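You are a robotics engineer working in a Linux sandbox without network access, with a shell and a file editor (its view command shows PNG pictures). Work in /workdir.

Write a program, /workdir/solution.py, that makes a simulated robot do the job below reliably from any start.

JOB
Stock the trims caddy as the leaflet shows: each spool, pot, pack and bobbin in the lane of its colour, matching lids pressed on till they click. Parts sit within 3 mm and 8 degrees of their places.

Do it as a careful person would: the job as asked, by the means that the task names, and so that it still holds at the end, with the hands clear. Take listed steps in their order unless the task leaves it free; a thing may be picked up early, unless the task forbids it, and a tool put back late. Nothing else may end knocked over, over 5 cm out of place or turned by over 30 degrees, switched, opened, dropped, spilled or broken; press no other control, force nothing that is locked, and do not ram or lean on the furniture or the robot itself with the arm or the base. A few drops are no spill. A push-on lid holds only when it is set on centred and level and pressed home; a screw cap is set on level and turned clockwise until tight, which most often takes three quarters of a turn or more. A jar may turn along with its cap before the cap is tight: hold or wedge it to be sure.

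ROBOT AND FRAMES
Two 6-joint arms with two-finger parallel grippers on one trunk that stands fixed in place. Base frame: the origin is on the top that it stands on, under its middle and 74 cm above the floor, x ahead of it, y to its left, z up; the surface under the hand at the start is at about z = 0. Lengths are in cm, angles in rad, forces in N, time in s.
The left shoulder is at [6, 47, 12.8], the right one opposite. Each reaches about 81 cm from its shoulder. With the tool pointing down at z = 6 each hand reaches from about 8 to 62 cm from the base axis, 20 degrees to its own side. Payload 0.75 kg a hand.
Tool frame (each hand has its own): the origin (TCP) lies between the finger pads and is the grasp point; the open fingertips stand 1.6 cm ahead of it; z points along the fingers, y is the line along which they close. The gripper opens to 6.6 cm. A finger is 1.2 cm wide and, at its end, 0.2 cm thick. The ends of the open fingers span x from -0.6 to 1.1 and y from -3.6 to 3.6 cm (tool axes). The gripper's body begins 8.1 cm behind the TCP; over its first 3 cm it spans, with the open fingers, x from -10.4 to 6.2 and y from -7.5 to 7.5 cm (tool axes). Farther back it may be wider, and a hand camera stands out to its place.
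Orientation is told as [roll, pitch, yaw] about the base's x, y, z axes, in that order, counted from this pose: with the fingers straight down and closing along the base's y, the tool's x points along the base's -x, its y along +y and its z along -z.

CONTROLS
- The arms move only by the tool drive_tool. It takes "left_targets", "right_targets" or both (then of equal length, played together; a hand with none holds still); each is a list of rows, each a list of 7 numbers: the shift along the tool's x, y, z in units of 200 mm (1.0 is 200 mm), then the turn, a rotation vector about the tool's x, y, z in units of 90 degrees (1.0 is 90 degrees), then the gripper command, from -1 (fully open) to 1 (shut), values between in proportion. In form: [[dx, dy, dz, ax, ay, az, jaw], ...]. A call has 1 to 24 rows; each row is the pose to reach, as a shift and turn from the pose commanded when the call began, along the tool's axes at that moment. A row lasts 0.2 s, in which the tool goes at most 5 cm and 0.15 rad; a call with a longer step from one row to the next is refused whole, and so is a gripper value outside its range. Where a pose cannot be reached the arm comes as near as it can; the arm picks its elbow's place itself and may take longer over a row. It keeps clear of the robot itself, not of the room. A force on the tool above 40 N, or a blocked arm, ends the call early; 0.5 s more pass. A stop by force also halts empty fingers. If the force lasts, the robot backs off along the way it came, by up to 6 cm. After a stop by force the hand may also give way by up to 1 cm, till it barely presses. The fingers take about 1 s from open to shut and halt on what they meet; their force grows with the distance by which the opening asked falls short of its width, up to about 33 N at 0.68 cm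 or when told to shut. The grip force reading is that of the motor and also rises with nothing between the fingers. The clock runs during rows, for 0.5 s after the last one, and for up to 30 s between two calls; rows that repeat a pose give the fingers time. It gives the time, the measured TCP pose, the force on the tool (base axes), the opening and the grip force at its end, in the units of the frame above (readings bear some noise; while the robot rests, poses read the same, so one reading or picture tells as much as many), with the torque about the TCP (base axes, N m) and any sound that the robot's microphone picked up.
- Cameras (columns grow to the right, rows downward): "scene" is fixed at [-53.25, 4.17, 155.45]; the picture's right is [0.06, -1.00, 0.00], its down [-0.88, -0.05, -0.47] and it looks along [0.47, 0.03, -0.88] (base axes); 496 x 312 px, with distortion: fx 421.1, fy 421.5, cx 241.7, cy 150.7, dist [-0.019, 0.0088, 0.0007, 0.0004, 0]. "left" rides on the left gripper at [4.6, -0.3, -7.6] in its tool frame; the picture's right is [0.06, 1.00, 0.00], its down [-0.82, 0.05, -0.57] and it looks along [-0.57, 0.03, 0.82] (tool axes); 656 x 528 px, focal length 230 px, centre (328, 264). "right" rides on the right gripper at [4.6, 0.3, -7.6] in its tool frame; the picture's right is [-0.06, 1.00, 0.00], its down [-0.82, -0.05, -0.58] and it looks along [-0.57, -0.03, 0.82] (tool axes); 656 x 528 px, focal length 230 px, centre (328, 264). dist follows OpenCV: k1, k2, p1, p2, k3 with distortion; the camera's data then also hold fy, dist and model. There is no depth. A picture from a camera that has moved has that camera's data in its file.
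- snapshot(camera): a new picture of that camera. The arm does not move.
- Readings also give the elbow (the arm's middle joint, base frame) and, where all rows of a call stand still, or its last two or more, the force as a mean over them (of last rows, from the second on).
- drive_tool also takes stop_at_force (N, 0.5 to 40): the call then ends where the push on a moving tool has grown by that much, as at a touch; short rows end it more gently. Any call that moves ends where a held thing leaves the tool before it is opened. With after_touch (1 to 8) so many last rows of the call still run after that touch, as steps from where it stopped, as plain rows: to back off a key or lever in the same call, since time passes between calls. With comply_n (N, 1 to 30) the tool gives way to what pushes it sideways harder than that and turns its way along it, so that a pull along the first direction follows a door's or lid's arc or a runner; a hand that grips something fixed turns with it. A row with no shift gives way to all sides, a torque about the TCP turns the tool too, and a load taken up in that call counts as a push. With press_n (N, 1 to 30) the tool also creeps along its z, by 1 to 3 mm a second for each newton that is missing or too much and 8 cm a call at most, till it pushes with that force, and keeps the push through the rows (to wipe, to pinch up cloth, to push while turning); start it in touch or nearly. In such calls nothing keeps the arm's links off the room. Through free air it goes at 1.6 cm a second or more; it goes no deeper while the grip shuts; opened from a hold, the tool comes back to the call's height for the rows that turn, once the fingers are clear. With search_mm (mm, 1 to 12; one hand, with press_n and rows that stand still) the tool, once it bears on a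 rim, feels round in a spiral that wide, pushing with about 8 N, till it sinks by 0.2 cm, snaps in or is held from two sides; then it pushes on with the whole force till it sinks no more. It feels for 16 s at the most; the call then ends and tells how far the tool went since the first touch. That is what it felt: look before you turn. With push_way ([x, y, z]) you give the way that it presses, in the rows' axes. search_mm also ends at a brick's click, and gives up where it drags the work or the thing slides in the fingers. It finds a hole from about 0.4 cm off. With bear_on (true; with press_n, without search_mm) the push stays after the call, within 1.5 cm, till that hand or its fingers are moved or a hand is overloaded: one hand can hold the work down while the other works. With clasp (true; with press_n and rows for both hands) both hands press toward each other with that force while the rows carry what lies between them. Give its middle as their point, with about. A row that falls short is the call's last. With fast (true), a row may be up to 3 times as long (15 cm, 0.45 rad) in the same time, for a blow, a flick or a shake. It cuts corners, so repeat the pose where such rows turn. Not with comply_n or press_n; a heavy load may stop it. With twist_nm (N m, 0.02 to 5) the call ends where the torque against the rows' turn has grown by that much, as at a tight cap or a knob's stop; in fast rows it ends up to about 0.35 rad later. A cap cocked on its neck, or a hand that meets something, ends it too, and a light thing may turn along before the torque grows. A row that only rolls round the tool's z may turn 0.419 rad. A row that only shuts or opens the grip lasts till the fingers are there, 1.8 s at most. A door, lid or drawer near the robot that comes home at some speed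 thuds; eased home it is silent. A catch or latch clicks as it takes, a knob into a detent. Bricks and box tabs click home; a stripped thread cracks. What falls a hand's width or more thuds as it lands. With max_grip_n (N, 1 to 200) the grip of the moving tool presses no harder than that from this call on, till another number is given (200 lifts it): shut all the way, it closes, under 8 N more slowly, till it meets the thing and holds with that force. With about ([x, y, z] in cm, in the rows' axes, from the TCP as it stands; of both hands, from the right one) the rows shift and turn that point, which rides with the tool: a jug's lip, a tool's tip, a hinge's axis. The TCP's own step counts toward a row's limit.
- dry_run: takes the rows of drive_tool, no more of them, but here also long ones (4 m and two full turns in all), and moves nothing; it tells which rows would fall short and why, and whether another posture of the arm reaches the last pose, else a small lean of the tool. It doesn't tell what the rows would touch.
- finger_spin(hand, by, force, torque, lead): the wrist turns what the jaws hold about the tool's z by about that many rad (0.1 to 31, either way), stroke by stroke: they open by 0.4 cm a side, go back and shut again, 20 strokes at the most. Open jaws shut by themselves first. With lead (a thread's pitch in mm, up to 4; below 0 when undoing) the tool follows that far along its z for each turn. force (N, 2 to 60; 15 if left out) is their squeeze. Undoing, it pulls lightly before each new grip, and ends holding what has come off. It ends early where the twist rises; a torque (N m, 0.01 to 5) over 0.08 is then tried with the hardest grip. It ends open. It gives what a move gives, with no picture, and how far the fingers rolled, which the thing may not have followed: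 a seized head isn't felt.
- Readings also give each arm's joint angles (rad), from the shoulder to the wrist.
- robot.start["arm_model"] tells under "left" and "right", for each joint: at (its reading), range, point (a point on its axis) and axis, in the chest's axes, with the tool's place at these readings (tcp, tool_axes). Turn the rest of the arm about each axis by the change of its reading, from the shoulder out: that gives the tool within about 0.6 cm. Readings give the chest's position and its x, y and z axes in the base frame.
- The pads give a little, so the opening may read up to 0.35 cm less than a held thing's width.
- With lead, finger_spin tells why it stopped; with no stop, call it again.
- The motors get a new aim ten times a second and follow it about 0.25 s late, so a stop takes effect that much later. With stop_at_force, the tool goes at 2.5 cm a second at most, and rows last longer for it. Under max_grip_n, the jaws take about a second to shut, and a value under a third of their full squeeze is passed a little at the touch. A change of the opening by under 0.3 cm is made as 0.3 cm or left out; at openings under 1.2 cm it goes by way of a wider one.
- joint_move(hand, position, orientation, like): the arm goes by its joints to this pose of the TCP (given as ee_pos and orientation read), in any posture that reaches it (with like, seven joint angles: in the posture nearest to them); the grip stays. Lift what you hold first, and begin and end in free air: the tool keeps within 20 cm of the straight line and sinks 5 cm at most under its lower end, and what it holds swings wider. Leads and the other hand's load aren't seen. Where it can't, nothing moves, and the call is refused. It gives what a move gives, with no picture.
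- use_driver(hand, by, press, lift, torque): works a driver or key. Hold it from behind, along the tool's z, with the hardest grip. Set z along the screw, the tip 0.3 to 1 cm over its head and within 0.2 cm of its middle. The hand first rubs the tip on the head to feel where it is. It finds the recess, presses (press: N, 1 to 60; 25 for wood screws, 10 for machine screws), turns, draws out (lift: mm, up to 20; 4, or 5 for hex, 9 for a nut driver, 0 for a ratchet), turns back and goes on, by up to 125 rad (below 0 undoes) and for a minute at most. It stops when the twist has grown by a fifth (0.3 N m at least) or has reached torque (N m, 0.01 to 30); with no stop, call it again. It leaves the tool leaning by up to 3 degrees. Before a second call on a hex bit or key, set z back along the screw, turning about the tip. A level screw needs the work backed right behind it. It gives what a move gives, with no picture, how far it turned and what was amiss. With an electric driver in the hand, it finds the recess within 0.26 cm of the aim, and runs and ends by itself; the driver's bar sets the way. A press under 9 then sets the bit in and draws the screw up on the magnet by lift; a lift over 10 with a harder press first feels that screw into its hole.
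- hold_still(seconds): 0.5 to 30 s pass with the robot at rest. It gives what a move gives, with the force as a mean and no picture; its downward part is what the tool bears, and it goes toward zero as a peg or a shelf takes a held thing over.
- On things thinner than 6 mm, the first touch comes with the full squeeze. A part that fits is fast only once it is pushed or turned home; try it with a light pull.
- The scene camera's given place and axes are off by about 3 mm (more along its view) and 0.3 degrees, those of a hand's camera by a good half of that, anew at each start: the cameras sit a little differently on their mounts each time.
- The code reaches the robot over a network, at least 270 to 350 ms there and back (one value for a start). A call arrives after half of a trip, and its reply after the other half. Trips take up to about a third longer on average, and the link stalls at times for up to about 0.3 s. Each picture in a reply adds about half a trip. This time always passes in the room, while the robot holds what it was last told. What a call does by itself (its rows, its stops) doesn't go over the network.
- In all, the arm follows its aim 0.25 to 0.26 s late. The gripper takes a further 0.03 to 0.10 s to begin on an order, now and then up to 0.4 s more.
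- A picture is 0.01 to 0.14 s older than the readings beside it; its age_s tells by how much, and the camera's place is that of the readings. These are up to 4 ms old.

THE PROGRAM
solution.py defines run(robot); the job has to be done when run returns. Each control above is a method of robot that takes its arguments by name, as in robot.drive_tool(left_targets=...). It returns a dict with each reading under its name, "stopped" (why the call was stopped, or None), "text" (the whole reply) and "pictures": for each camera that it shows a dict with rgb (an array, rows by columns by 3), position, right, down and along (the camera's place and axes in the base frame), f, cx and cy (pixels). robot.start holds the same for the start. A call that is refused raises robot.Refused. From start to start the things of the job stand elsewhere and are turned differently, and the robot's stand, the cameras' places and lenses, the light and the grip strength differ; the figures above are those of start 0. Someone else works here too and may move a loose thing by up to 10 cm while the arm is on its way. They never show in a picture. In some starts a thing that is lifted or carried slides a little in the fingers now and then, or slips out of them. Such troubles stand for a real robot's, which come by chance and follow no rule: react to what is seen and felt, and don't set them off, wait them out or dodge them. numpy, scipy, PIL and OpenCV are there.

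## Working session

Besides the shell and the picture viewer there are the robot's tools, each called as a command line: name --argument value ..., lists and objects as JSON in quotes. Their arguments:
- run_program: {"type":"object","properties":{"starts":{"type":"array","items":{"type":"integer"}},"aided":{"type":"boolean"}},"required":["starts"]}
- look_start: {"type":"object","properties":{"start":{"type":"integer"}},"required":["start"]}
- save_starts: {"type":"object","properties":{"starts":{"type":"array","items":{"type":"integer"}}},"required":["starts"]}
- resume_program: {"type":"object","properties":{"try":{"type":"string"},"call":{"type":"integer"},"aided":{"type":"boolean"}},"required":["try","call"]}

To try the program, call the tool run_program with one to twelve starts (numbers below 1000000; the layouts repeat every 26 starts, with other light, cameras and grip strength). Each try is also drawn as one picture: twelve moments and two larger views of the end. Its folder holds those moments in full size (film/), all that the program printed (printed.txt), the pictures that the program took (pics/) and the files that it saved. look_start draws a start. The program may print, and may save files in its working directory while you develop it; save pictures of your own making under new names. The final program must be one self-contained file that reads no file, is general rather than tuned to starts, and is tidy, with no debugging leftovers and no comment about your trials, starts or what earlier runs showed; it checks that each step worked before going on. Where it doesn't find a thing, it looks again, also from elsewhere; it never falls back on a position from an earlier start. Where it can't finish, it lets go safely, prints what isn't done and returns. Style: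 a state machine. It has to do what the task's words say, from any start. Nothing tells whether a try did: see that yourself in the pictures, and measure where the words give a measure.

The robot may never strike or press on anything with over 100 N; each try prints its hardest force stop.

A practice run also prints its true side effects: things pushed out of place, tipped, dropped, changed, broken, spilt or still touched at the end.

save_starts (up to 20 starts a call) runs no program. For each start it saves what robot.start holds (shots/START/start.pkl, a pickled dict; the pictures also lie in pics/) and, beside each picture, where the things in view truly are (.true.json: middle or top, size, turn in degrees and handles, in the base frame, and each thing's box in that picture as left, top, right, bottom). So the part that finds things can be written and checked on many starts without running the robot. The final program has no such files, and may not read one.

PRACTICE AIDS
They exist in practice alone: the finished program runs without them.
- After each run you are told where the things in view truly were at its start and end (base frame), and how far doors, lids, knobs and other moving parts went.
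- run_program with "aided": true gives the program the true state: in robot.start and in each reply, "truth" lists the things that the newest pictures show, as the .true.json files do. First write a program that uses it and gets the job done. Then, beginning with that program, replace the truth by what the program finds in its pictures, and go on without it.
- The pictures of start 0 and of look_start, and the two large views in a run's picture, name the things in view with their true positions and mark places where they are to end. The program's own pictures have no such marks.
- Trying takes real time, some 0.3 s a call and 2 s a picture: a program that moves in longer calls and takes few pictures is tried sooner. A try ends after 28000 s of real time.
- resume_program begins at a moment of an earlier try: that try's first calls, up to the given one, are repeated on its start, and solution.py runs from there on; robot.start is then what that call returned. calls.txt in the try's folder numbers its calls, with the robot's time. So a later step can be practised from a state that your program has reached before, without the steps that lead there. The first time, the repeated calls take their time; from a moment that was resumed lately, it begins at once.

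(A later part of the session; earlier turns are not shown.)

View /workdir/v/a.png

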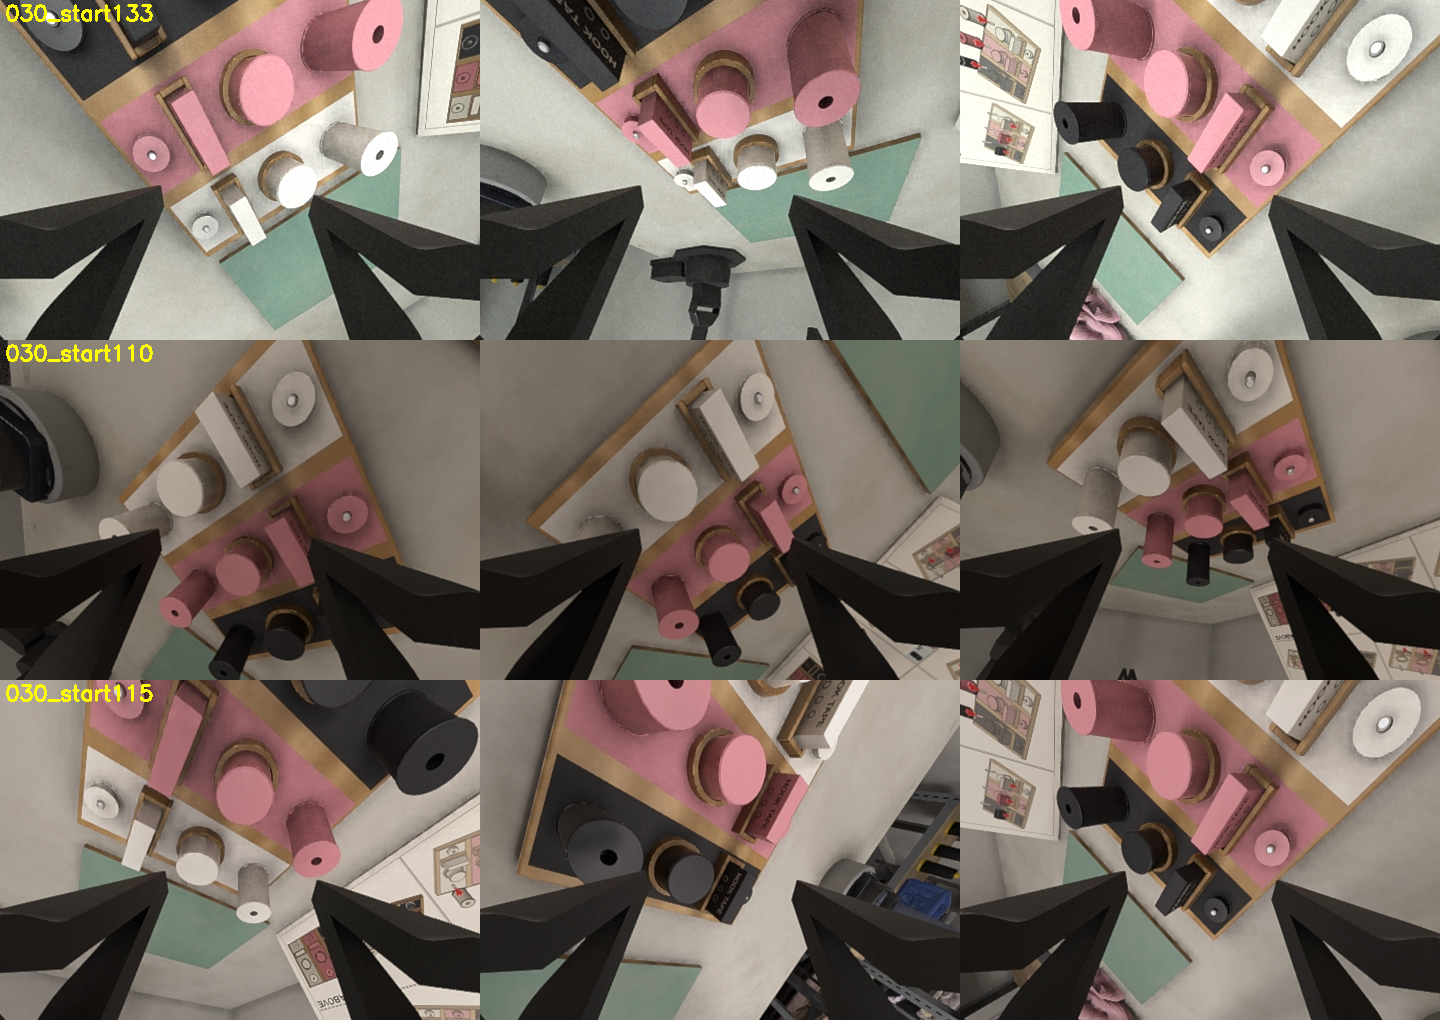

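run_program --starts '[118,119,120,121,123,125,126,127,128,129,130,131]'

```text
start 118: the program ran to its end; ended at 975 s after 508 calls; force stops 0; side effects: none; picture: runs/031_start118/film.png
truly, at the start (base frame, cm): trims caddy middle [33.6, -0.6, 2.9], turned -92.0 degrees; black trims spool middle [28.2, 16.5, 2.9], turned 59.0 degrees; black ring pot middle [47.4, -35.8, 2.5], turned 128.0 degrees; black hook tape pack middle [46.3, 25.9, 2.9], turned -40.0 degrees; black plastic bobbin middle [30.9, -40.1, 0.9], turned -160.0 degrees; pink trims spool middle [43.7, 17.3, 2.9], turned -93.0 degrees; pink ring pot middle [44.7, -18.3, 2.5], turned 1.0 degrees; pink hook tape pack middle [31.9, 29.6, 2.9], turned 104.0 degrees; pink plastic bobbin middle [28.0, -18.1, 1.3], turned -53.0 degrees; white trims spool middle [48.0, 33.1, 3.7], turned 166.0 degrees; white ring pot middle [46.6, -26.1, 2.5], turned -16.0 degrees; white hook tape pack middle [28.9, 38.1, 2.9], turned 157.0 degrees; black pot lid middle [30.3, -28.0, 1.3], turned 160.0 degrees; pink pot lid middle [39.1, -36.9, 1.3], turned 17.0 degrees; white pot lid middle [35.5, -17.9, 1.3], turned 153.0 degrees; pot board middle [35.5, -28.0, 0.4], turned -90.0 degrees
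truly, at the end (base frame, cm): trims caddy middle [33.6, -0.6, 2.9], turned -92.0 degrees; black trims spool middle [41.3, 7.3, 4.7], turned 62.0 degrees; black hook tape pack middle [29.3, 7.8, 3.9], turned -92.0 degrees; black plastic bobbin middle [25.4, 7.9, 2.3], turned -55.0 degrees; pink trims spool middle [41.1, -0.8, 4.7], turned -109.0 degrees; pink ring pot middle [34.5, -0.6, 3.5], turned 30.0 degrees; pink hook tape pack middle [29.0, -0.5, 3.9], turned 88.0 degrees; pink plastic bobbin middle [25.3, -0.3, 2.3], turned -96.0 degrees; white trims spool middle [40.9, -9.1, 4.7], turned 148.0 degrees; white ring pot middle [34.2, -8.8, 3.5], turned 17.0 degrees; white hook tape pack middle [28.8, -8.7, 3.9], turned 88.0 degrees; white plastic bobbin middle [25.0, -8.5, 2.3], turned 80.0 degrees; black pot lid middle [34.7, 7.6, 4.9], turned -144.0 degrees; pink pot lid middle [34.5, -0.6, 4.9], turned 65.0 degrees; white pot lid middle [34.2, -8.8, 4.9], turned 175.0 degrees; pink sleep shorts middle [33.9, 56.0, 3.2], its own corners (two of the hem, then the upper outer ends) [[37.9, 60.9, 0.1], [26.9, 58.9, 0.1], [25.2, 61.2, 2.5], [38.2, 65.2, 0.5]], the middle of its top edge [25.4, 56.9, 4.5], 19% lying open
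black bobbin: in place
pink bobbin: in place
white bobbin: in place
black pot: in place
pink pot: in place
white pot: in place
black lid: in place
pink lid: in place
white lid: in place
black pack: in place
pink pack: in place
white pack: in place
black spool: in place
pink spool: in place
white spool: in place
The caddy is stocked.

start 119: the program ran to its end; ended at 962 s after 497 calls; force stops 0; side effects: none; picture: runs/031_start119/film.png
truly, at the start (base frame, cm): trims caddy middle [31.8, -0.3, 2.9], turned -87.0 degrees; black trims spool middle [36.7, 27.2, 3.7], turned 38.0 degrees; black ring pot middle [37.7, -39.5, 2.5], turned 104.0 degrees; black hook tape pack middle [34.8, 16.0, 2.1], turned 158.0 degrees; black plastic bobbin middle [21.0, -37.9, 1.3], turned 116.0 degrees; pink trims spool middle [46.9, 27.3, 3.7], turned -146.0 degrees; pink ring pot middle [43.2, -22.3, 2.5], turned 83.0 degrees; pink hook tape pack middle [29.3, 44.0, 1.0], turned -21.0 degrees; pink plastic bobbin middle [29.5, -18.2, 1.3], turned -114.0 degrees; white trims spool middle [38.5, 37.7, 3.7], turned -125.0 degrees; white ring pot middle [20.4, -17.4, 2.1], turned -87.0 degrees; white hook tape pack middle [27.6, 32.0, 2.9], turned 23.0 degrees; white plastic bobbin middle [25.7, -32.1, 1.3], turned -105.0 degrees; black pot lid middle [47.4, -36.7, 1.1], turned 161.0 degrees; pink pot lid middle [33.6, -27.1, 1.3], turned -81.0 degrees; white pot lid middle [36.6, -20.9, 1.3], turned 159.0 degrees
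truly, at the end (base frame, cm): trims caddy middle [31.8, -0.3, 2.9], turned -87.0 degrees; black trims spool middle [38.9, 8.2, 4.7], turned 30.0 degrees; black ring pot middle [32.2, 7.8, 3.5], turned 178.0 degrees; black hook tape pack middle [26.8, 7.6, 3.9], turned -86.0 degrees; black plastic bobbin middle [23.0, 7.3, 2.3], turned -92.0 degrees; pink trims spool middle [39.2, 0.1, 4.7], turned 174.0 degrees; pink ring pot middle [32.5, -0.3, 3.5], turned 115.0 degrees; pink hook tape pack middle [27.2, -0.7, 3.9], turned -87.0 degrees; pink plastic bobbin middle [23.4, -0.8, 2.3], turned -139.0 degrees; white trims spool middle [39.7, -8.1, 4.7], turned 157.0 degrees; white ring pot middle [33.1, -8.5, 3.5], turned -118.0 degrees; white hook tape pack middle [27.6, -8.8, 3.9], turned -86.0 degrees; white plastic bobbin middle [23.9, -9.0, 2.3], turned -118.0 degrees; black pot lid middle [32.2, 7.8, 4.9], turned -151.0 degrees; pink pot lid middle [32.5, -0.3, 4.9], turned -57.0 degrees; white pot lid middle [33.1, -8.5, 4.9], turned 171.0 degrees
black bobbin: in place
pink bobbin: in place
white bobbin: in place
black pot: in place
pink pot: in place
white pot: in place
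black lid: in place
pink lid: in place
white lid: in place
black pack: in place
pink pack: in place
white pack: in place
black spool: in place
pink spool: in place
white spool: in place
The caddy is stocked.

start 120: the program ran to its end; ended at 1139 s after 551 calls; force stops 0; side effects: none; picture: runs/031_start120/film.png
truly, at the start (base frame, cm): trims caddy middle [24.3, -0.3, 2.9], turned 1.0 degrees; black trims spool middle [35.3, 15.6, 2.9], turned -26.0 degrees; black ring pot middle [33.6, -40.1, 2.2], turned 2.0 degrees; black hook tape pack middle [34.5, 40.7, 2.9], turned -114.0 degrees; black plastic bobbin middle [14.6, -30.8, 0.5], turned 135.0 degrees; pink trims spool middle [44.5, 15.3, 2.9], turned -121.0 degrees; pink ring pot middle [43.5, -17.6, 2.5], turned -140.0 degrees; pink hook tape pack middle [28.8, 24.5, 2.9], turned -119.0 degrees; pink plastic bobbin middle [29.2, -19.4, 1.3], turned 40.0 degrees; white trims spool middle [26.8, 14.5, 1.7], turned -18.0 degrees; white ring pot middle [48.6, -36.4, 2.5], turned 115.0 degrees; white hook tape pack middle [25.6, 33.4, 2.9], turned 86.0 degrees; white plastic bobbin middle [27.9, -38.2, 1.3], turned 165.0 degrees; black pot lid middle [21.4, -24.6, 1.2], turned 172.0 degrees; pink pot lid middle [33.2, -31.1, 1.3], turned 169.0 degrees; white pot lid middle [36.2, -24.3, 1.3], turned -14.0 degrees
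truly, at the end (base frame, cm): trims caddy middle [24.3, -0.3, 2.9], turned 1.0 degrees; black trims spool middle [16.0, 7.1, 4.7], turned -56.0 degrees; black ring pot middle [16.1, 0.4, 3.5], turned 84.0 degrees; black hook tape pack middle [16.2, -5.0, 3.9], turned -179.0 degrees; black plastic bobbin middle [16.2, -8.8, 2.3], turned 143.0 degrees; pink trims spool middle [24.2, 7.1, 4.7], turned -133.0 degrees; pink ring pot middle [24.3, 0.6, 3.5], turned -99.0 degrees; pink hook tape pack middle [24.3, -4.9, 3.9], turned -180.0 degrees; pink plastic bobbin middle [24.5, -8.7, 2.3], turned 59.0 degrees; white trims spool middle [32.5, 7.2, 4.7], turned 26.0 degrees; white ring pot middle [32.6, 0.6, 3.5], turned 160.0 degrees; white hook tape pack middle [32.6, -4.8, 3.9], turned 1.0 degrees; white plastic bobbin middle [32.6, -8.6, 2.3], turned -143.0 degrees; black pot lid middle [16.1, 0.4, 4.9], turned -128.0 degrees; pink pot lid middle [24.3, 0.6, 4.9], turned -145.0 degrees; white pot lid middle [32.6, 0.6, 4.9], turned 0.0 degrees
black bobbin: stopped in row 6 (right hand): the held thing left the tool
black bobbin: in place
pink bobbin: in place
white bobbin: in place
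black pot: in place
pink pot: in place
white pot: in place
black lid: in place
pink lid: in place
white lid: in place
black pack: in place
pink pack: in place
white pack: in place
black spool: in place
pink spool: in place
white spool: in place
The caddy is stocked.

start 121: the program ran to its end; ended at 1168 s after 585 calls; force stops 0; side effects: none; picture: runs/031_start121/film.png
truly, at the start (base frame, cm): trims caddy middle [29.2, 1.8, 2.9], turned 149.0 degrees; black trims spool middle [53.3, 28.1, 1.7], turned -93.0 degrees; black ring pot middle [50.5, -28.2, 2.1], turned -175.0 degrees; black hook tape pack middle [44.4, 44.9, 0.8], turned 21.0 degrees; black plastic bobbin middle [22.2, -31.2, 1.3], turned 6.0 degrees; pink trims spool middle [26.8, 20.8, 3.7], turned 177.0 degrees; pink ring pot middle [44.0, -20.8, 2.5], turned 90.0 degrees; pink hook tape pack middle [30.7, 43.4, 0.8], turned 8.0 degrees; pink plastic bobbin middle [48.6, -19.1, 1.3], turned 98.0 degrees; white trims spool middle [40.6, 27.7, 3.7], turned 180.0 degrees; white ring pot middle [45.3, -40.4, 2.1], turned 116.0 degrees; white hook tape pack middle [24.7, 42.0, 2.6], turned 91.0 degrees; white plastic bobbin middle [24.7, -37.8, 1.3], turned -31.0 degrees; black pot lid middle [27.9, -20.3, 1.3], turned -116.0 degrees; pink pot lid middle [33.4, -35.4, 1.3], turned 63.0 degrees; white pot lid middle [34.9, -17.8, 1.3], turned -108.0 degrees
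truly, at the end (base frame, cm): trims caddy middle [29.2, 1.7, 2.9], turned 149.0 degrees; black trims spool middle [32.3, -8.9, 4.7], turned 59.0 degrees; black ring pot middle [35.9, -3.1, 3.5], turned -122.0 degrees; black hook tape pack middle [38.6, 1.5, 3.9], turned 149.0 degrees; black plastic bobbin middle [40.6, 4.7, 2.3], turned 61.0 degrees; pink trims spool middle [25.3, -4.7, 4.7], turned 162.0 degrees; pink ring pot middle [28.8, 1.1, 3.5], turned 121.0 degrees; pink hook tape pack middle [31.6, 5.8, 3.9], turned -31.0 degrees; pink plastic bobbin middle [33.5, 9.0, 2.3], turned 130.0 degrees; white trims spool middle [18.4, -0.5, 4.7], turned 134.0 degrees; white ring pot middle [21.8, 5.2, 3.5], turned -160.0 degrees; white hook tape pack middle [24.6, 10.0, 3.9], turned -31.0 degrees; white plastic bobbin middle [26.5, 13.2, 2.3], turned 83.0 degrees; black pot lid middle [35.9, -3.1, 4.9], turned -113.0 degrees; pink pot lid middle [28.8, 1.1, 4.9], turned 100.0 degrees; white pot lid middle [21.8, 5.2, 4.9], turned -79.0 degrees
black bobbin: in place
pink bobbin: in place
white bobbin: in place
black pot: in place
pink pot: in place
white pot: in place
black lid: in place
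pink lid: in place
white lid: in place
black pack: in place
pink pack: in place
white pack: in place
black spool: in place
pink spool: in place
white spool: in place
The caddy is stocked.

start 123: the program ran to its end; ended at 1157 s after 562 calls; force stops 0; side effects: none; picture: runs/031_start123/film.png
truly, at the start (base frame, cm): trims caddy middle [24.7, -1.2, 2.9], turned -1.0 degrees; black trims spool middle [34.8, 27.8, 3.7], turned 108.0 degrees; black ring pot middle [35.8, -26.7, 2.5], turned 13.0 degrees; black hook tape pack middle [37.0, 20.7, 2.9], turned 31.0 degrees; black plastic bobbin middle [24.3, -30.9, 1.3], turned -151.0 degrees; pink trims spool middle [45.6, 44.4, 2.9], turned -14.0 degrees; pink ring pot middle [44.0, -20.8, 2.5], turned 90.0 degrees; pink hook tape pack middle [29.1, 24.0, 2.9], turned -61.0 degrees; pink plastic bobbin middle [23.5, -20.0, 1.3], turned 76.0 degrees; white trims spool middle [49.7, 28.0, 3.7], turned -61.0 degrees; white ring pot middle [46.6, -31.3, 2.5], turned 149.0 degrees; white hook tape pack middle [24.1, 40.0, 2.9], turned 38.0 degrees; white plastic bobbin middle [13.0, -28.4, 0.5], turned 152.0 degrees; black pot lid middle [29.4, -23.5, 1.3], turned -106.0 degrees; pink pot lid middle [38.3, -37.2, 1.3], turned -136.0 degrees; white pot lid middle [31.2, -16.6, 1.2], turned 178.0 degrees
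truly, at the end (base frame, cm): trims caddy middle [24.7, -1.2, 2.9], turned -1.0 degrees; black trims spool middle [16.7, 6.5, 4.7], turned 66.0 degrees; black hook tape pack middle [16.5, -5.6, 3.9], turned -1.0 degrees; pink trims spool middle [24.8, 6.3, 4.7], turned -63.0 degrees; pink ring pot middle [24.8, -0.4, 3.5], turned 131.0 degrees; pink hook tape pack middle [24.7, -5.7, 3.9], turned 179.0 degrees; pink plastic bobbin middle [24.6, -9.6, 2.3], turned 148.0 degrees; white trims spool middle [33.1, 6.1, 4.7], turned -100.0 degrees; white ring pot middle [33.0, -0.5, 3.5], turned -176.0 degrees; white hook tape pack middle [32.8, -5.9, 3.9], turned 179.0 degrees; white plastic bobbin middle [32.8, -9.7, 2.3], turned 155.0 degrees; black pot lid middle [16.5, -0.2, 4.9], turned -72.0 degrees; pink pot lid middle [24.8, -0.4, 4.9], turned -79.0 degrees; white pot lid middle [33.0, -0.5, 4.9], turned 165.0 degrees; pink sleep shorts middle [33.9, 56.0, 3.2], its own corners (two of the hem, then the upper outer ends) [[37.9, 60.9, 0.1], [26.9, 58.9, 0.1], [25.2, 61.2, 2.5], [38.2, 65.2, 0.5]], the middle of its top edge [25.4, 56.9, 4.5], 19% lying open; spool board middle [36.3, 29.9, 0.4], turned -89.0 degrees
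black bobbin: in place
pink bobbin: it is not where it was
pink bobbin: it is not where it was
pink bobbin: in place
white bobbin: in place
black pot: in place
pink pot: in place
white pot: in place
black lid: in place
pink lid: in place
white lid: in place
black pack: in place
pink pack: in place
white pack: in place
black spool: in place
pink spool: in place
white spool: in place
The caddy is stocked.

start 125: the program ran to its end; ended at 1029 s after 515 calls; force stops 0; side effects: none; picture: runs/031_start125/film.png
truly, at the start (base frame, cm): trims caddy middle [27.6, 0.7, 2.9], turned 3.0 degrees; black trims spool middle [46.8, 28.6, 3.7], turned 21.0 degrees; black ring pot middle [47.7, -33.7, 2.5], turned -173.0 degrees; black hook tape pack middle [42.7, 43.7, 2.1], turned -154.0 degrees; black plastic bobbin middle [23.3, -36.4, 1.3], turned -49.0 degrees; pink trims spool middle [42.7, 19.8, 3.7], turned 173.0 degrees; pink ring pot middle [38.7, -17.7, 2.5], turned -88.0 degrees; pink hook tape pack middle [28.1, 43.7, 1.1], turned -24.0 degrees; pink plastic bobbin middle [24.7, -15.9, 0.9], turned 159.0 degrees; white trims spool middle [29.5, 16.2, 2.9], turned -137.0 degrees; white ring pot middle [44.0, -28.0, 2.5], turned 90.0 degrees; white hook tape pack middle [25.6, 27.7, 2.9], turned -173.0 degrees; white plastic bobbin middle [26.2, -26.1, 1.3], turned -33.0 degrees; black pot lid middle [33.7, -28.6, 1.3], turned -145.0 degrees; pink pot lid middle [34.9, -38.1, 1.3], turned 120.0 degrees; white pot lid middle [32.2, -18.6, 1.3], turned 105.0 degrees
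truly, at the end (base frame, cm): trims caddy middle [27.6, 0.7, 2.9], turned 3.0 degrees; black trims spool middle [19.0, 7.6, 4.7], turned -46.0 degrees; black ring pot middle [19.4, 0.9, 3.5], turned -95.0 degrees; black hook tape pack middle [19.7, -4.4, 3.9], turned -177.0 degrees; pink trims spool middle [27.2, 8.1, 4.7], turned 157.0 degrees; pink ring pot middle [27.6, 1.5, 3.5], turned -64.0 degrees; pink hook tape pack middle [27.9, -3.8, 3.9], turned 3.0 degrees; white trims spool middle [35.5, 8.6, 4.7], turned -137.0 degrees; white ring pot middle [35.8, 1.9, 3.5], turned 129.0 degrees; white hook tape pack middle [36.0, -3.4, 3.9], turned -177.0 degrees; white plastic bobbin middle [36.3, -7.2, 2.3], turned -3.0 degrees; black pot lid middle [19.4, 0.9, 4.9], turned -103.0 degrees; pink pot lid middle [27.6, 1.5, 4.9], turned 170.0 degrees; white pot lid middle [35.8, 1.9, 4.9], turned 128.0 degrees; pink sleep shorts middle [33.9, 56.0, 3.2], its own corners (two of the hem, then the upper outer ends) [[37.9, 60.9, 0.1], [26.9, 58.9, 0.1], [25.2, 61.1, 2.6], [38.2, 65.2, 0.5]], the middle of its top edge [25.4, 56.8, 4.5], 20% lying open; spool board middle [35.5, 29.5, 0.4], turned -90.0 degrees
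black bobbin: in place
pink bobbin: in place
white bobbin: in place
black pot: in place
pink pot: in place
white pot: in place
black lid: in place
pink lid: in place
white lid: in place
black pack: in place
pink pack: in place
white pack: in place
black spool: it is not where it was
black spool: in place
pink spool: in place
white spool: in place
The caddy is stocked.

start 126: the program ran to its end; ended at 1007 s after 498 calls; force stops 0; side effects: none; picture: runs/031_start126/film.png
truly, at the start (base frame, cm): trims caddy middle [26.0, -0.2, 2.9], turned 1.0 degrees; black trims spool middle [26.3, 20.6, 3.7], turned -164.0 degrees; black ring pot middle [41.3, -28.9, 2.5], turned -60.0 degrees; black hook tape pack middle [43.7, 15.0, 2.1], turned 123.0 degrees; pink trims spool middle [44.5, 43.1, 2.9], turned 95.0 degrees; pink ring pot middle [43.9, -21.8, 2.5], turned 91.0 degrees; pink hook tape pack middle [24.1, 27.3, 2.9], turned -161.0 degrees; pink plastic bobbin middle [45.7, -16.9, 0.9], turned 179.0 degrees; white trims spool middle [33.9, 36.0, 3.7], turned 60.0 degrees; white ring pot middle [37.4, -37.7, 2.5], turned -176.0 degrees; white hook tape pack middle [24.9, 44.0, 0.9], turned 145.0 degrees; white plastic bobbin middle [21.3, -28.2, 1.0], turned 155.0 degrees; black pot lid middle [49.9, -37.7, 1.2], turned -96.0 degrees; pink pot lid middle [21.6, -18.8, 1.0], turned 77.0 degrees; white pot lid middle [36.4, -17.8, 1.2], turned -58.0 degrees; pot board middle [35.5, -29.2, 0.4], turned -89.0 degrees
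truly, at the end (base frame, cm): trims caddy middle [26.0, -0.2, 2.9], turned 1.0 degrees; black trims spool middle [17.7, 7.1, 4.7], turned 169.0 degrees; black ring pot middle [17.8, 0.6, 3.5], turned -11.0 degrees; black hook tape pack middle [17.9, -4.9, 3.9], turned 1.0 degrees; black plastic bobbin middle [18.0, -8.7, 2.3], turned 159.0 degrees; pink trims spool middle [25.9, 7.3, 4.7], turned 40.0 degrees; pink ring pot middle [26.1, 0.6, 3.5], turned 123.0 degrees; pink hook tape pack middle [26.0, -4.7, 3.9], turned -179.0 degrees; pink plastic bobbin middle [26.1, -8.6, 2.3], turned 171.0 degrees; white trims spool middle [34.1, 7.5, 4.7], turned 29.0 degrees; white ring pot middle [34.2, 0.8, 3.5], turned -143.0 degrees; white hook tape pack middle [34.3, -4.7, 3.9], turned -179.0 degrees; white plastic bobbin middle [34.4, -8.4, 2.3], turned -132.0 degrees; black pot lid middle [17.8, 0.6, 4.9], turned -16.0 degrees; pink pot lid middle [26.1, 0.6, 4.9], turned 10.0 degrees; white pot lid middle [34.2, 0.8, 4.9], turned -68.0 degrees
black bobbin: in place
pink bobbin: in place
white bobbin: in place
black pot: in place
pink pot: in place
white pot: in place
black lid: in place
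pink lid: in place
white lid: in place
black pack: in place
pink pack: in place
white pack: in place
black spool: in place
pink spool: in place
white spool: in place
The caddy is stocked.

start 127: the program ran to its end; ended at 1036 s after 537 calls; force stops 0; side effects: none; picture: runs/031_start127/film.png
truly, at the start (base frame, cm): trims caddy middle [33.2, 0.8, 2.9], turned -173.0 degrees; black trims spool middle [26.9, 13.7, 2.5], turned 180.0 degrees; black ring pot middle [45.8, -38.2, 2.5], turned -124.0 degrees; black hook tape pack middle [38.9, 37.7, 2.9], turned 19.0 degrees; black plastic bobbin middle [23.5, -37.1, 1.3], turned -66.0 degrees; pink trims spool middle [49.0, 28.9, 3.7], turned -125.0 degrees; pink ring pot middle [43.4, -19.3, 2.5], turned 28.0 degrees; pink hook tape pack middle [28.9, 29.3, 2.9], turned -176.0 degrees; pink plastic bobbin middle [30.4, -28.4, 1.3], turned 104.0 degrees; white trims spool middle [25.7, 22.0, 3.7], turned 175.0 degrees; white ring pot middle [44.0, -29.4, 2.5], turned 86.0 degrees; white hook tape pack middle [27.0, 34.0, 2.9], turned -92.0 degrees; white plastic bobbin middle [22.4, -28.5, 1.3], turned 68.0 degrees; black pot lid middle [38.7, -38.7, 1.3], turned -90.0 degrees; pink pot lid middle [32.5, -38.4, 1.3], turned 71.0 degrees; white pot lid middle [35.3, -19.2, 1.3], turned -58.0 degrees
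truly, at the end (base frame, cm): trims caddy middle [33.2, 0.7, 2.9], turned -173.0 degrees; black trims spool middle [42.2, -5.7, 4.7], turned 27.0 degrees; black ring pot middle [41.4, 0.8, 3.5], turned -85.0 degrees; black hook tape pack middle [40.8, 6.2, 3.9], turned 6.0 degrees; black plastic bobbin middle [40.3, 10.1, 2.3], turned 21.0 degrees; pink trims spool middle [34.1, -6.7, 4.7], turned -170.0 degrees; pink ring pot middle [33.2, -0.1, 3.5], turned 63.0 degrees; pink hook tape pack middle [32.7, 5.3, 3.9], turned -174.0 degrees; pink plastic bobbin middle [32.2, 9.1, 2.3], turned 129.0 degrees; white trims spool middle [25.9, -7.7, 4.7], turned 162.0 degrees; white ring pot middle [25.2, -0.9, 3.5], turned 130.0 degrees; white hook tape pack middle [24.6, 4.4, 3.9], turned -174.0 degrees; white plastic bobbin middle [24.1, 8.2, 2.3], turned 83.0 degrees; black pot lid middle [41.4, 0.8, 4.9], turned -56.0 degrees; pink pot lid middle [33.2, -0.1, 4.9], turned 90.0 degrees; white pot lid middle [25.2, -0.9, 4.9], turned -33.0 degrees
black bobbin: in place
pink bobbin: in place
white bobbin: in place
black pot: in place
pink pot: in place
white pot: in place
black lid: in place
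pink lid: in place
white lid: in place
black pack: in place
pink pack: in place
white pack: in place
black spool: in place
pink spool: in place
white spool: in place
The caddy is stocked.

start 128: the program ran to its end; ended at 1010 s after 524 calls; force stops 0; side effects: none; picture: runs/031_start128/film.png
truly, at the start (base frame, cm): trims caddy middle [34.3, -9.0, 2.9], turned -82.0 degrees; black trims spool middle [48.6, 34.7, 1.7], turned -8.0 degrees; black ring pot middle [44.0, -45.2, 2.5], turned 90.0 degrees; black hook tape pack middle [39.7, 13.7, 2.9], turned -107.0 degrees; black plastic bobbin middle [25.0, -49.7, 1.0], turned 34.0 degrees; pink trims spool middle [25.9, 11.6, 3.7], turned 163.0 degrees; pink ring pot middle [37.9, -33.5, 2.5], turned -98.0 degrees; pink hook tape pack middle [23.9, 18.2, 2.9], turned -165.0 degrees; pink plastic bobbin middle [27.8, -33.5, 1.3], turned 53.0 degrees; white trims spool middle [32.3, 10.1, 3.7], turned -144.0 degrees; white ring pot middle [44.7, -39.1, 2.5], turned -74.0 degrees; white hook tape pack middle [31.9, 24.8, 2.9], turned -53.0 degrees; white plastic bobbin middle [28.9, -39.6, 1.3], turned -169.0 degrees; black pot lid middle [34.4, -42.2, 1.3], turned -27.0 degrees; pink pot lid middle [37.5, -49.5, 1.2], turned -155.0 degrees; white pot lid middle [34.9, -26.4, 1.2], turned -3.0 degrees
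truly, at the end (base frame, cm): trims caddy middle [34.3, -9.0, 2.9], turned -82.0 degrees; black trims spool middle [40.6, 0.2, 4.7], turned -73.0 degrees; black ring pot middle [34.0, -0.8, 3.5], turned 104.0 degrees; black hook tape pack middle [28.6, -1.6, 3.9], turned -82.0 degrees; black plastic bobbin middle [24.8, -2.1, 2.3], turned 141.0 degrees; pink trims spool middle [41.8, -7.9, 4.7], turned 144.0 degrees; pink ring pot middle [35.2, -8.9, 3.5], turned -58.0 degrees; pink hook tape pack middle [29.8, -9.7, 3.9], turned 99.0 degrees; pink plastic bobbin middle [26.1, -10.2, 2.3], turned 44.0 degrees; white trims spool middle [43.0, -16.0, 4.7], turned -169.0 degrees; white ring pot middle [36.4, -16.9, 3.5], turned -38.0 degrees; white hook tape pack middle [30.9, -17.9, 3.9], turned 98.0 degrees; white plastic bobbin middle [27.3, -18.3, 2.3], turned -159.0 degrees; black pot lid middle [34.0, -0.8, 4.9], turned 17.0 degrees; pink pot lid middle [35.2, -8.9, 4.9], turned -13.0 degrees; white pot lid middle [36.4, -16.9, 4.9], turned -42.0 degrees
black bobbin: in place
pink bobbin: in place
white bobbin: in place
black pot: in place
pink pot: in place
white pot: in place
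black lid: in place
pink lid: in place
white lid: in place
black pack: in place
pink pack: in place
white pack: in place
black spool: in place
pink spool: in place
white spool: in place
The caddy is stocked.

start 129: the program ran to its end; ended at 1042 s after 536 calls; force stops 0; side effects: none; picture: runs/031_start129/film.png
truly, at the start (base frame, cm): trims caddy middle [23.6, 2.3, 2.9], turned 178.0 degrees; black trims spool middle [47.6, 44.1, 1.7], turned -3.0 degrees; black ring pot middle [44.0, -35.2, 2.5], turned 90.0 degrees; black hook tape pack middle [34.1, 31.3, 2.9], turned 151.0 degrees; black plastic bobbin middle [24.1, -38.0, 1.3], turned 69.0 degrees; pink trims spool middle [23.9, 19.3, 3.7], turned 32.0 degrees; pink ring pot middle [44.0, -20.8, 2.5], turned 90.0 degrees; pink hook tape pack middle [26.5, 27.1, 2.9], turned 33.0 degrees; white trims spool middle [48.4, 31.4, 3.7], turned -2.0 degrees; white ring pot middle [48.5, -27.8, 2.5], turned -77.0 degrees; white hook tape pack middle [23.8, 40.2, 2.9], turned -34.0 degrees; white plastic bobbin middle [15.5, -27.7, 0.5], turned -25.0 degrees; black pot lid middle [32.6, -27.0, 1.3], turned -41.0 degrees; pink pot lid middle [21.7, -24.1, 1.2], turned -16.0 degrees; white pot lid middle [43.9, -12.6, 0.5], turned -5.0 degrees; spool board middle [35.5, 29.5, 0.4], turned -90.0 degrees
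truly, at the end (base frame, cm): trims caddy middle [23.6, 2.3, 2.9], turned 178.0 degrees; black trims spool middle [31.4, -5.5, 4.7], turned 133.0 degrees; black ring pot middle [31.6, 1.2, 3.5], turned 140.0 degrees; black hook tape pack middle [32.0, 6.6, 3.9], turned -2.0 degrees; black plastic bobbin middle [32.1, 10.4, 2.3], turned -143.0 degrees; pink trims spool middle [23.3, -5.3, 4.7], turned 9.0 degrees; pink ring pot middle [23.5, 1.5, 3.5], turned 121.0 degrees; pink hook tape pack middle [23.8, 6.8, 3.9], turned -3.0 degrees; pink plastic bobbin middle [24.0, 10.7, 2.3], turned -166.0 degrees; white trims spool middle [15.0, -4.9, 4.7], turned -62.0 degrees; white ring pot middle [15.4, 1.9, 3.5], turned -8.0 degrees; white hook tape pack middle [15.5, 7.3, 3.9], turned 178.0 degrees; white plastic bobbin middle [15.7, 11.1, 2.3], turned 35.0 degrees; black pot lid middle [31.6, 1.2, 4.9], turned -22.0 degrees; pink pot lid middle [23.5, 1.5, 4.9], turned -32.0 degrees; white pot lid middle [15.4, 1.9, 4.9], turned 34.0 degrees
black bobbin: in place
pink bobbin: in place
white bobbin: in place
black pot: in place
pink pot: in place
white pot: in place
black lid: in place
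pink lid: in place
white lid: in place
black pack: in place
pink pack: in place
white pack: in place
black spool: in place
pink spool: in place
white spool: in place
The caddy is stocked.

start 130: the program ran to its end; ended at 997 s after 517 calls; force stops 0; side effects: none; picture: runs/031_start130/film.png
truly, at the start (base frame, cm): trims caddy middle [25.2, 10.7, 2.9], turned -3.0 degrees; black trims spool middle [42.2, 37.6, 3.7], turned 85.0 degrees; black ring pot middle [41.6, -27.8, 2.5], turned 97.0 degrees; black hook tape pack middle [18.3, 29.8, 2.9], turned 25.0 degrees; pink trims spool middle [32.6, 29.6, 3.7], turned 175.0 degrees; pink ring pot middle [39.2, -8.0, 2.1], turned -69.0 degrees; pink hook tape pack middle [23.7, 49.9, 2.9], turned 160.0 degrees; pink plastic bobbin middle [45.0, -18.7, 0.9], turned 78.0 degrees; white trims spool middle [34.9, 48.8, 3.7], turned 110.0 degrees; white ring pot middle [39.0, -20.2, 2.5], turned 88.0 degrees; white hook tape pack middle [18.8, 40.7, 2.9], turned -140.0 degrees; white plastic bobbin middle [20.1, -28.7, 1.3], turned 114.0 degrees; black pot lid middle [30.5, -20.0, 1.3], turned 88.0 degrees; pink pot lid middle [26.9, -27.8, 1.3], turned 102.0 degrees; white pot lid middle [30.7, -12.8, 1.3], turned 88.0 degrees; pot board middle [30.5, -20.0, 0.4], turned -92.0 degrees
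truly, at the end (base frame, cm): trims caddy middle [25.2, 10.7, 2.9], turned -3.0 degrees; black trims spool middle [17.3, 18.6, 4.7], turned 43.0 degrees; black ring pot middle [17.0, 11.9, 3.5], turned 139.0 degrees; black hook tape pack middle [16.8, 6.6, 3.9], turned -3.0 degrees; pink trims spool middle [25.5, 18.1, 4.7], turned 148.0 degrees; pink ring pot middle [25.2, 11.4, 3.5], turned -90.0 degrees; pink hook tape pack middle [25.0, 6.2, 3.9], turned -2.0 degrees; white trims spool middle [33.7, 17.7, 4.7], turned 61.0 degrees; white ring pot middle [33.4, 11.2, 3.5], turned 117.0 degrees; white hook tape pack middle [33.0, 5.7, 3.9], turned 177.0 degrees; black pot lid middle [17.0, 11.9, 4.9], turned 107.0 degrees; pink pot lid middle [25.2, 11.4, 4.9], turned 96.0 degrees; white pot lid middle [33.4, 11.2, 4.9], turned 105.0 degrees; spool board middle [30.5, 39.5, 0.4], turned -90.0 degrees; pink sleep shorts middle [28.9, 66.0, 3.2], its own corners (two of the hem, then the upper outer ends) [[32.9, 70.9, 0.1], [21.9, 68.9, 0.1], [20.2, 71.1, 2.5], [33.2, 75.2, 0.5]], the middle of its top edge [20.4, 66.8, 4.5], 19% lying open; pot board middle [30.5, -20.0, 0.4], turned -92.0 degrees
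black bobbin: it is not where it was
black bobbin: in place
pink bobbin: in place
white bobbin: in place
black pot: in place
pink pot: in place
white pot: in place
black lid: in place
pink lid: in place
white lid: in place
black pack: in place
pink pack: in place
white pack: in place
black spool: in place
pink spool: in place
white spool: in place
The caddy is stocked.

start 131: the program ran to its end; ended at 1120 s after 563 calls; force stops 0; side effects: none; picture: runs/031_start131/film.png
truly, at the start (base frame, cm): trims caddy middle [27.6, 5.3, 2.9], turned -167.0 degrees; black trims spool middle [37.6, 21.9, 2.9], turned 151.0 degrees; black ring pot middle [48.1, -34.9, 2.2], turned -179.0 degrees; black hook tape pack middle [37.1, 43.7, 2.9], turned -131.0 degrees; black plastic bobbin middle [27.0, -20.2, 1.3], turned -66.0 degrees; pink trims spool middle [44.7, 33.7, 3.7], turned -101.0 degrees; pink ring pot middle [43.0, -11.0, 2.2], turned 95.0 degrees; pink hook tape pack middle [31.7, 31.5, 2.9], turned -103.0 degrees; pink plastic bobbin middle [30.3, -15.4, 1.3], turned -46.0 degrees; white trims spool middle [17.3, 20.9, 1.7], turned -14.0 degrees; white ring pot middle [42.8, -26.4, 2.5], turned 68.0 degrees; white hook tape pack middle [28.4, 40.1, 2.9], turned -145.0 degrees; black pot lid middle [23.9, -14.1, 1.3], turned 34.0 degrees; pink pot lid middle [33.6, -30.5, 1.3], turned 104.0 degrees; white pot lid middle [41.3, -18.2, 1.3], turned 151.0 degrees; pot board middle [35.5, -23.0, 0.4], turned -90.0 degrees
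truly, at the end (base frame, cm): trims caddy middle [27.5, 5.2, 2.9], turned -166.0 degrees; black trims spool middle [37.3, -0.1, 4.7], turned 122.0 degrees; black ring pot middle [35.7, 6.4, 3.5], turned -76.0 degrees; black hook tape pack middle [34.5, 11.7, 3.9], turned -166.0 degrees; black plastic bobbin middle [33.6, 15.3, 2.3], turned -17.0 degrees; pink trims spool middle [29.3, -2.1, 4.7], turned -150.0 degrees; pink ring pot middle [27.7, 4.5, 3.5], turned 97.0 degrees; pink hook tape pack middle [26.5, 9.7, 3.9], turned -166.0 degrees; pink plastic bobbin middle [25.6, 13.4, 2.3], turned 13.0 degrees; white trims spool middle [21.3, -3.9, 4.7], turned -68.0 degrees; white ring pot middle [19.7, 2.5, 3.5], turned 117.0 degrees; white hook tape pack middle [18.6, 7.8, 3.9], turned -166.0 degrees; white plastic bobbin middle [17.6, 11.5, 2.3], turned -129.0 degrees; black pot lid middle [35.7, 6.4, 4.9], turned 52.0 degrees; pink pot lid middle [27.7, 4.5, 4.9], turned 134.0 degrees; white pot lid middle [19.7, 2.5, 4.9], turned -167.0 degrees
black bobbin: in place
pink bobbin: in place
white bobbin: in place
black pot: in place
pink pot: in place
white pot: in place
black lid: in place
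pink lid: in place
white lid: in place
black pack: in place
pink pack: in place
white pack: in place
black spool: in place
pink spool: in place
white spool: in place
The caddy is stocked.
```

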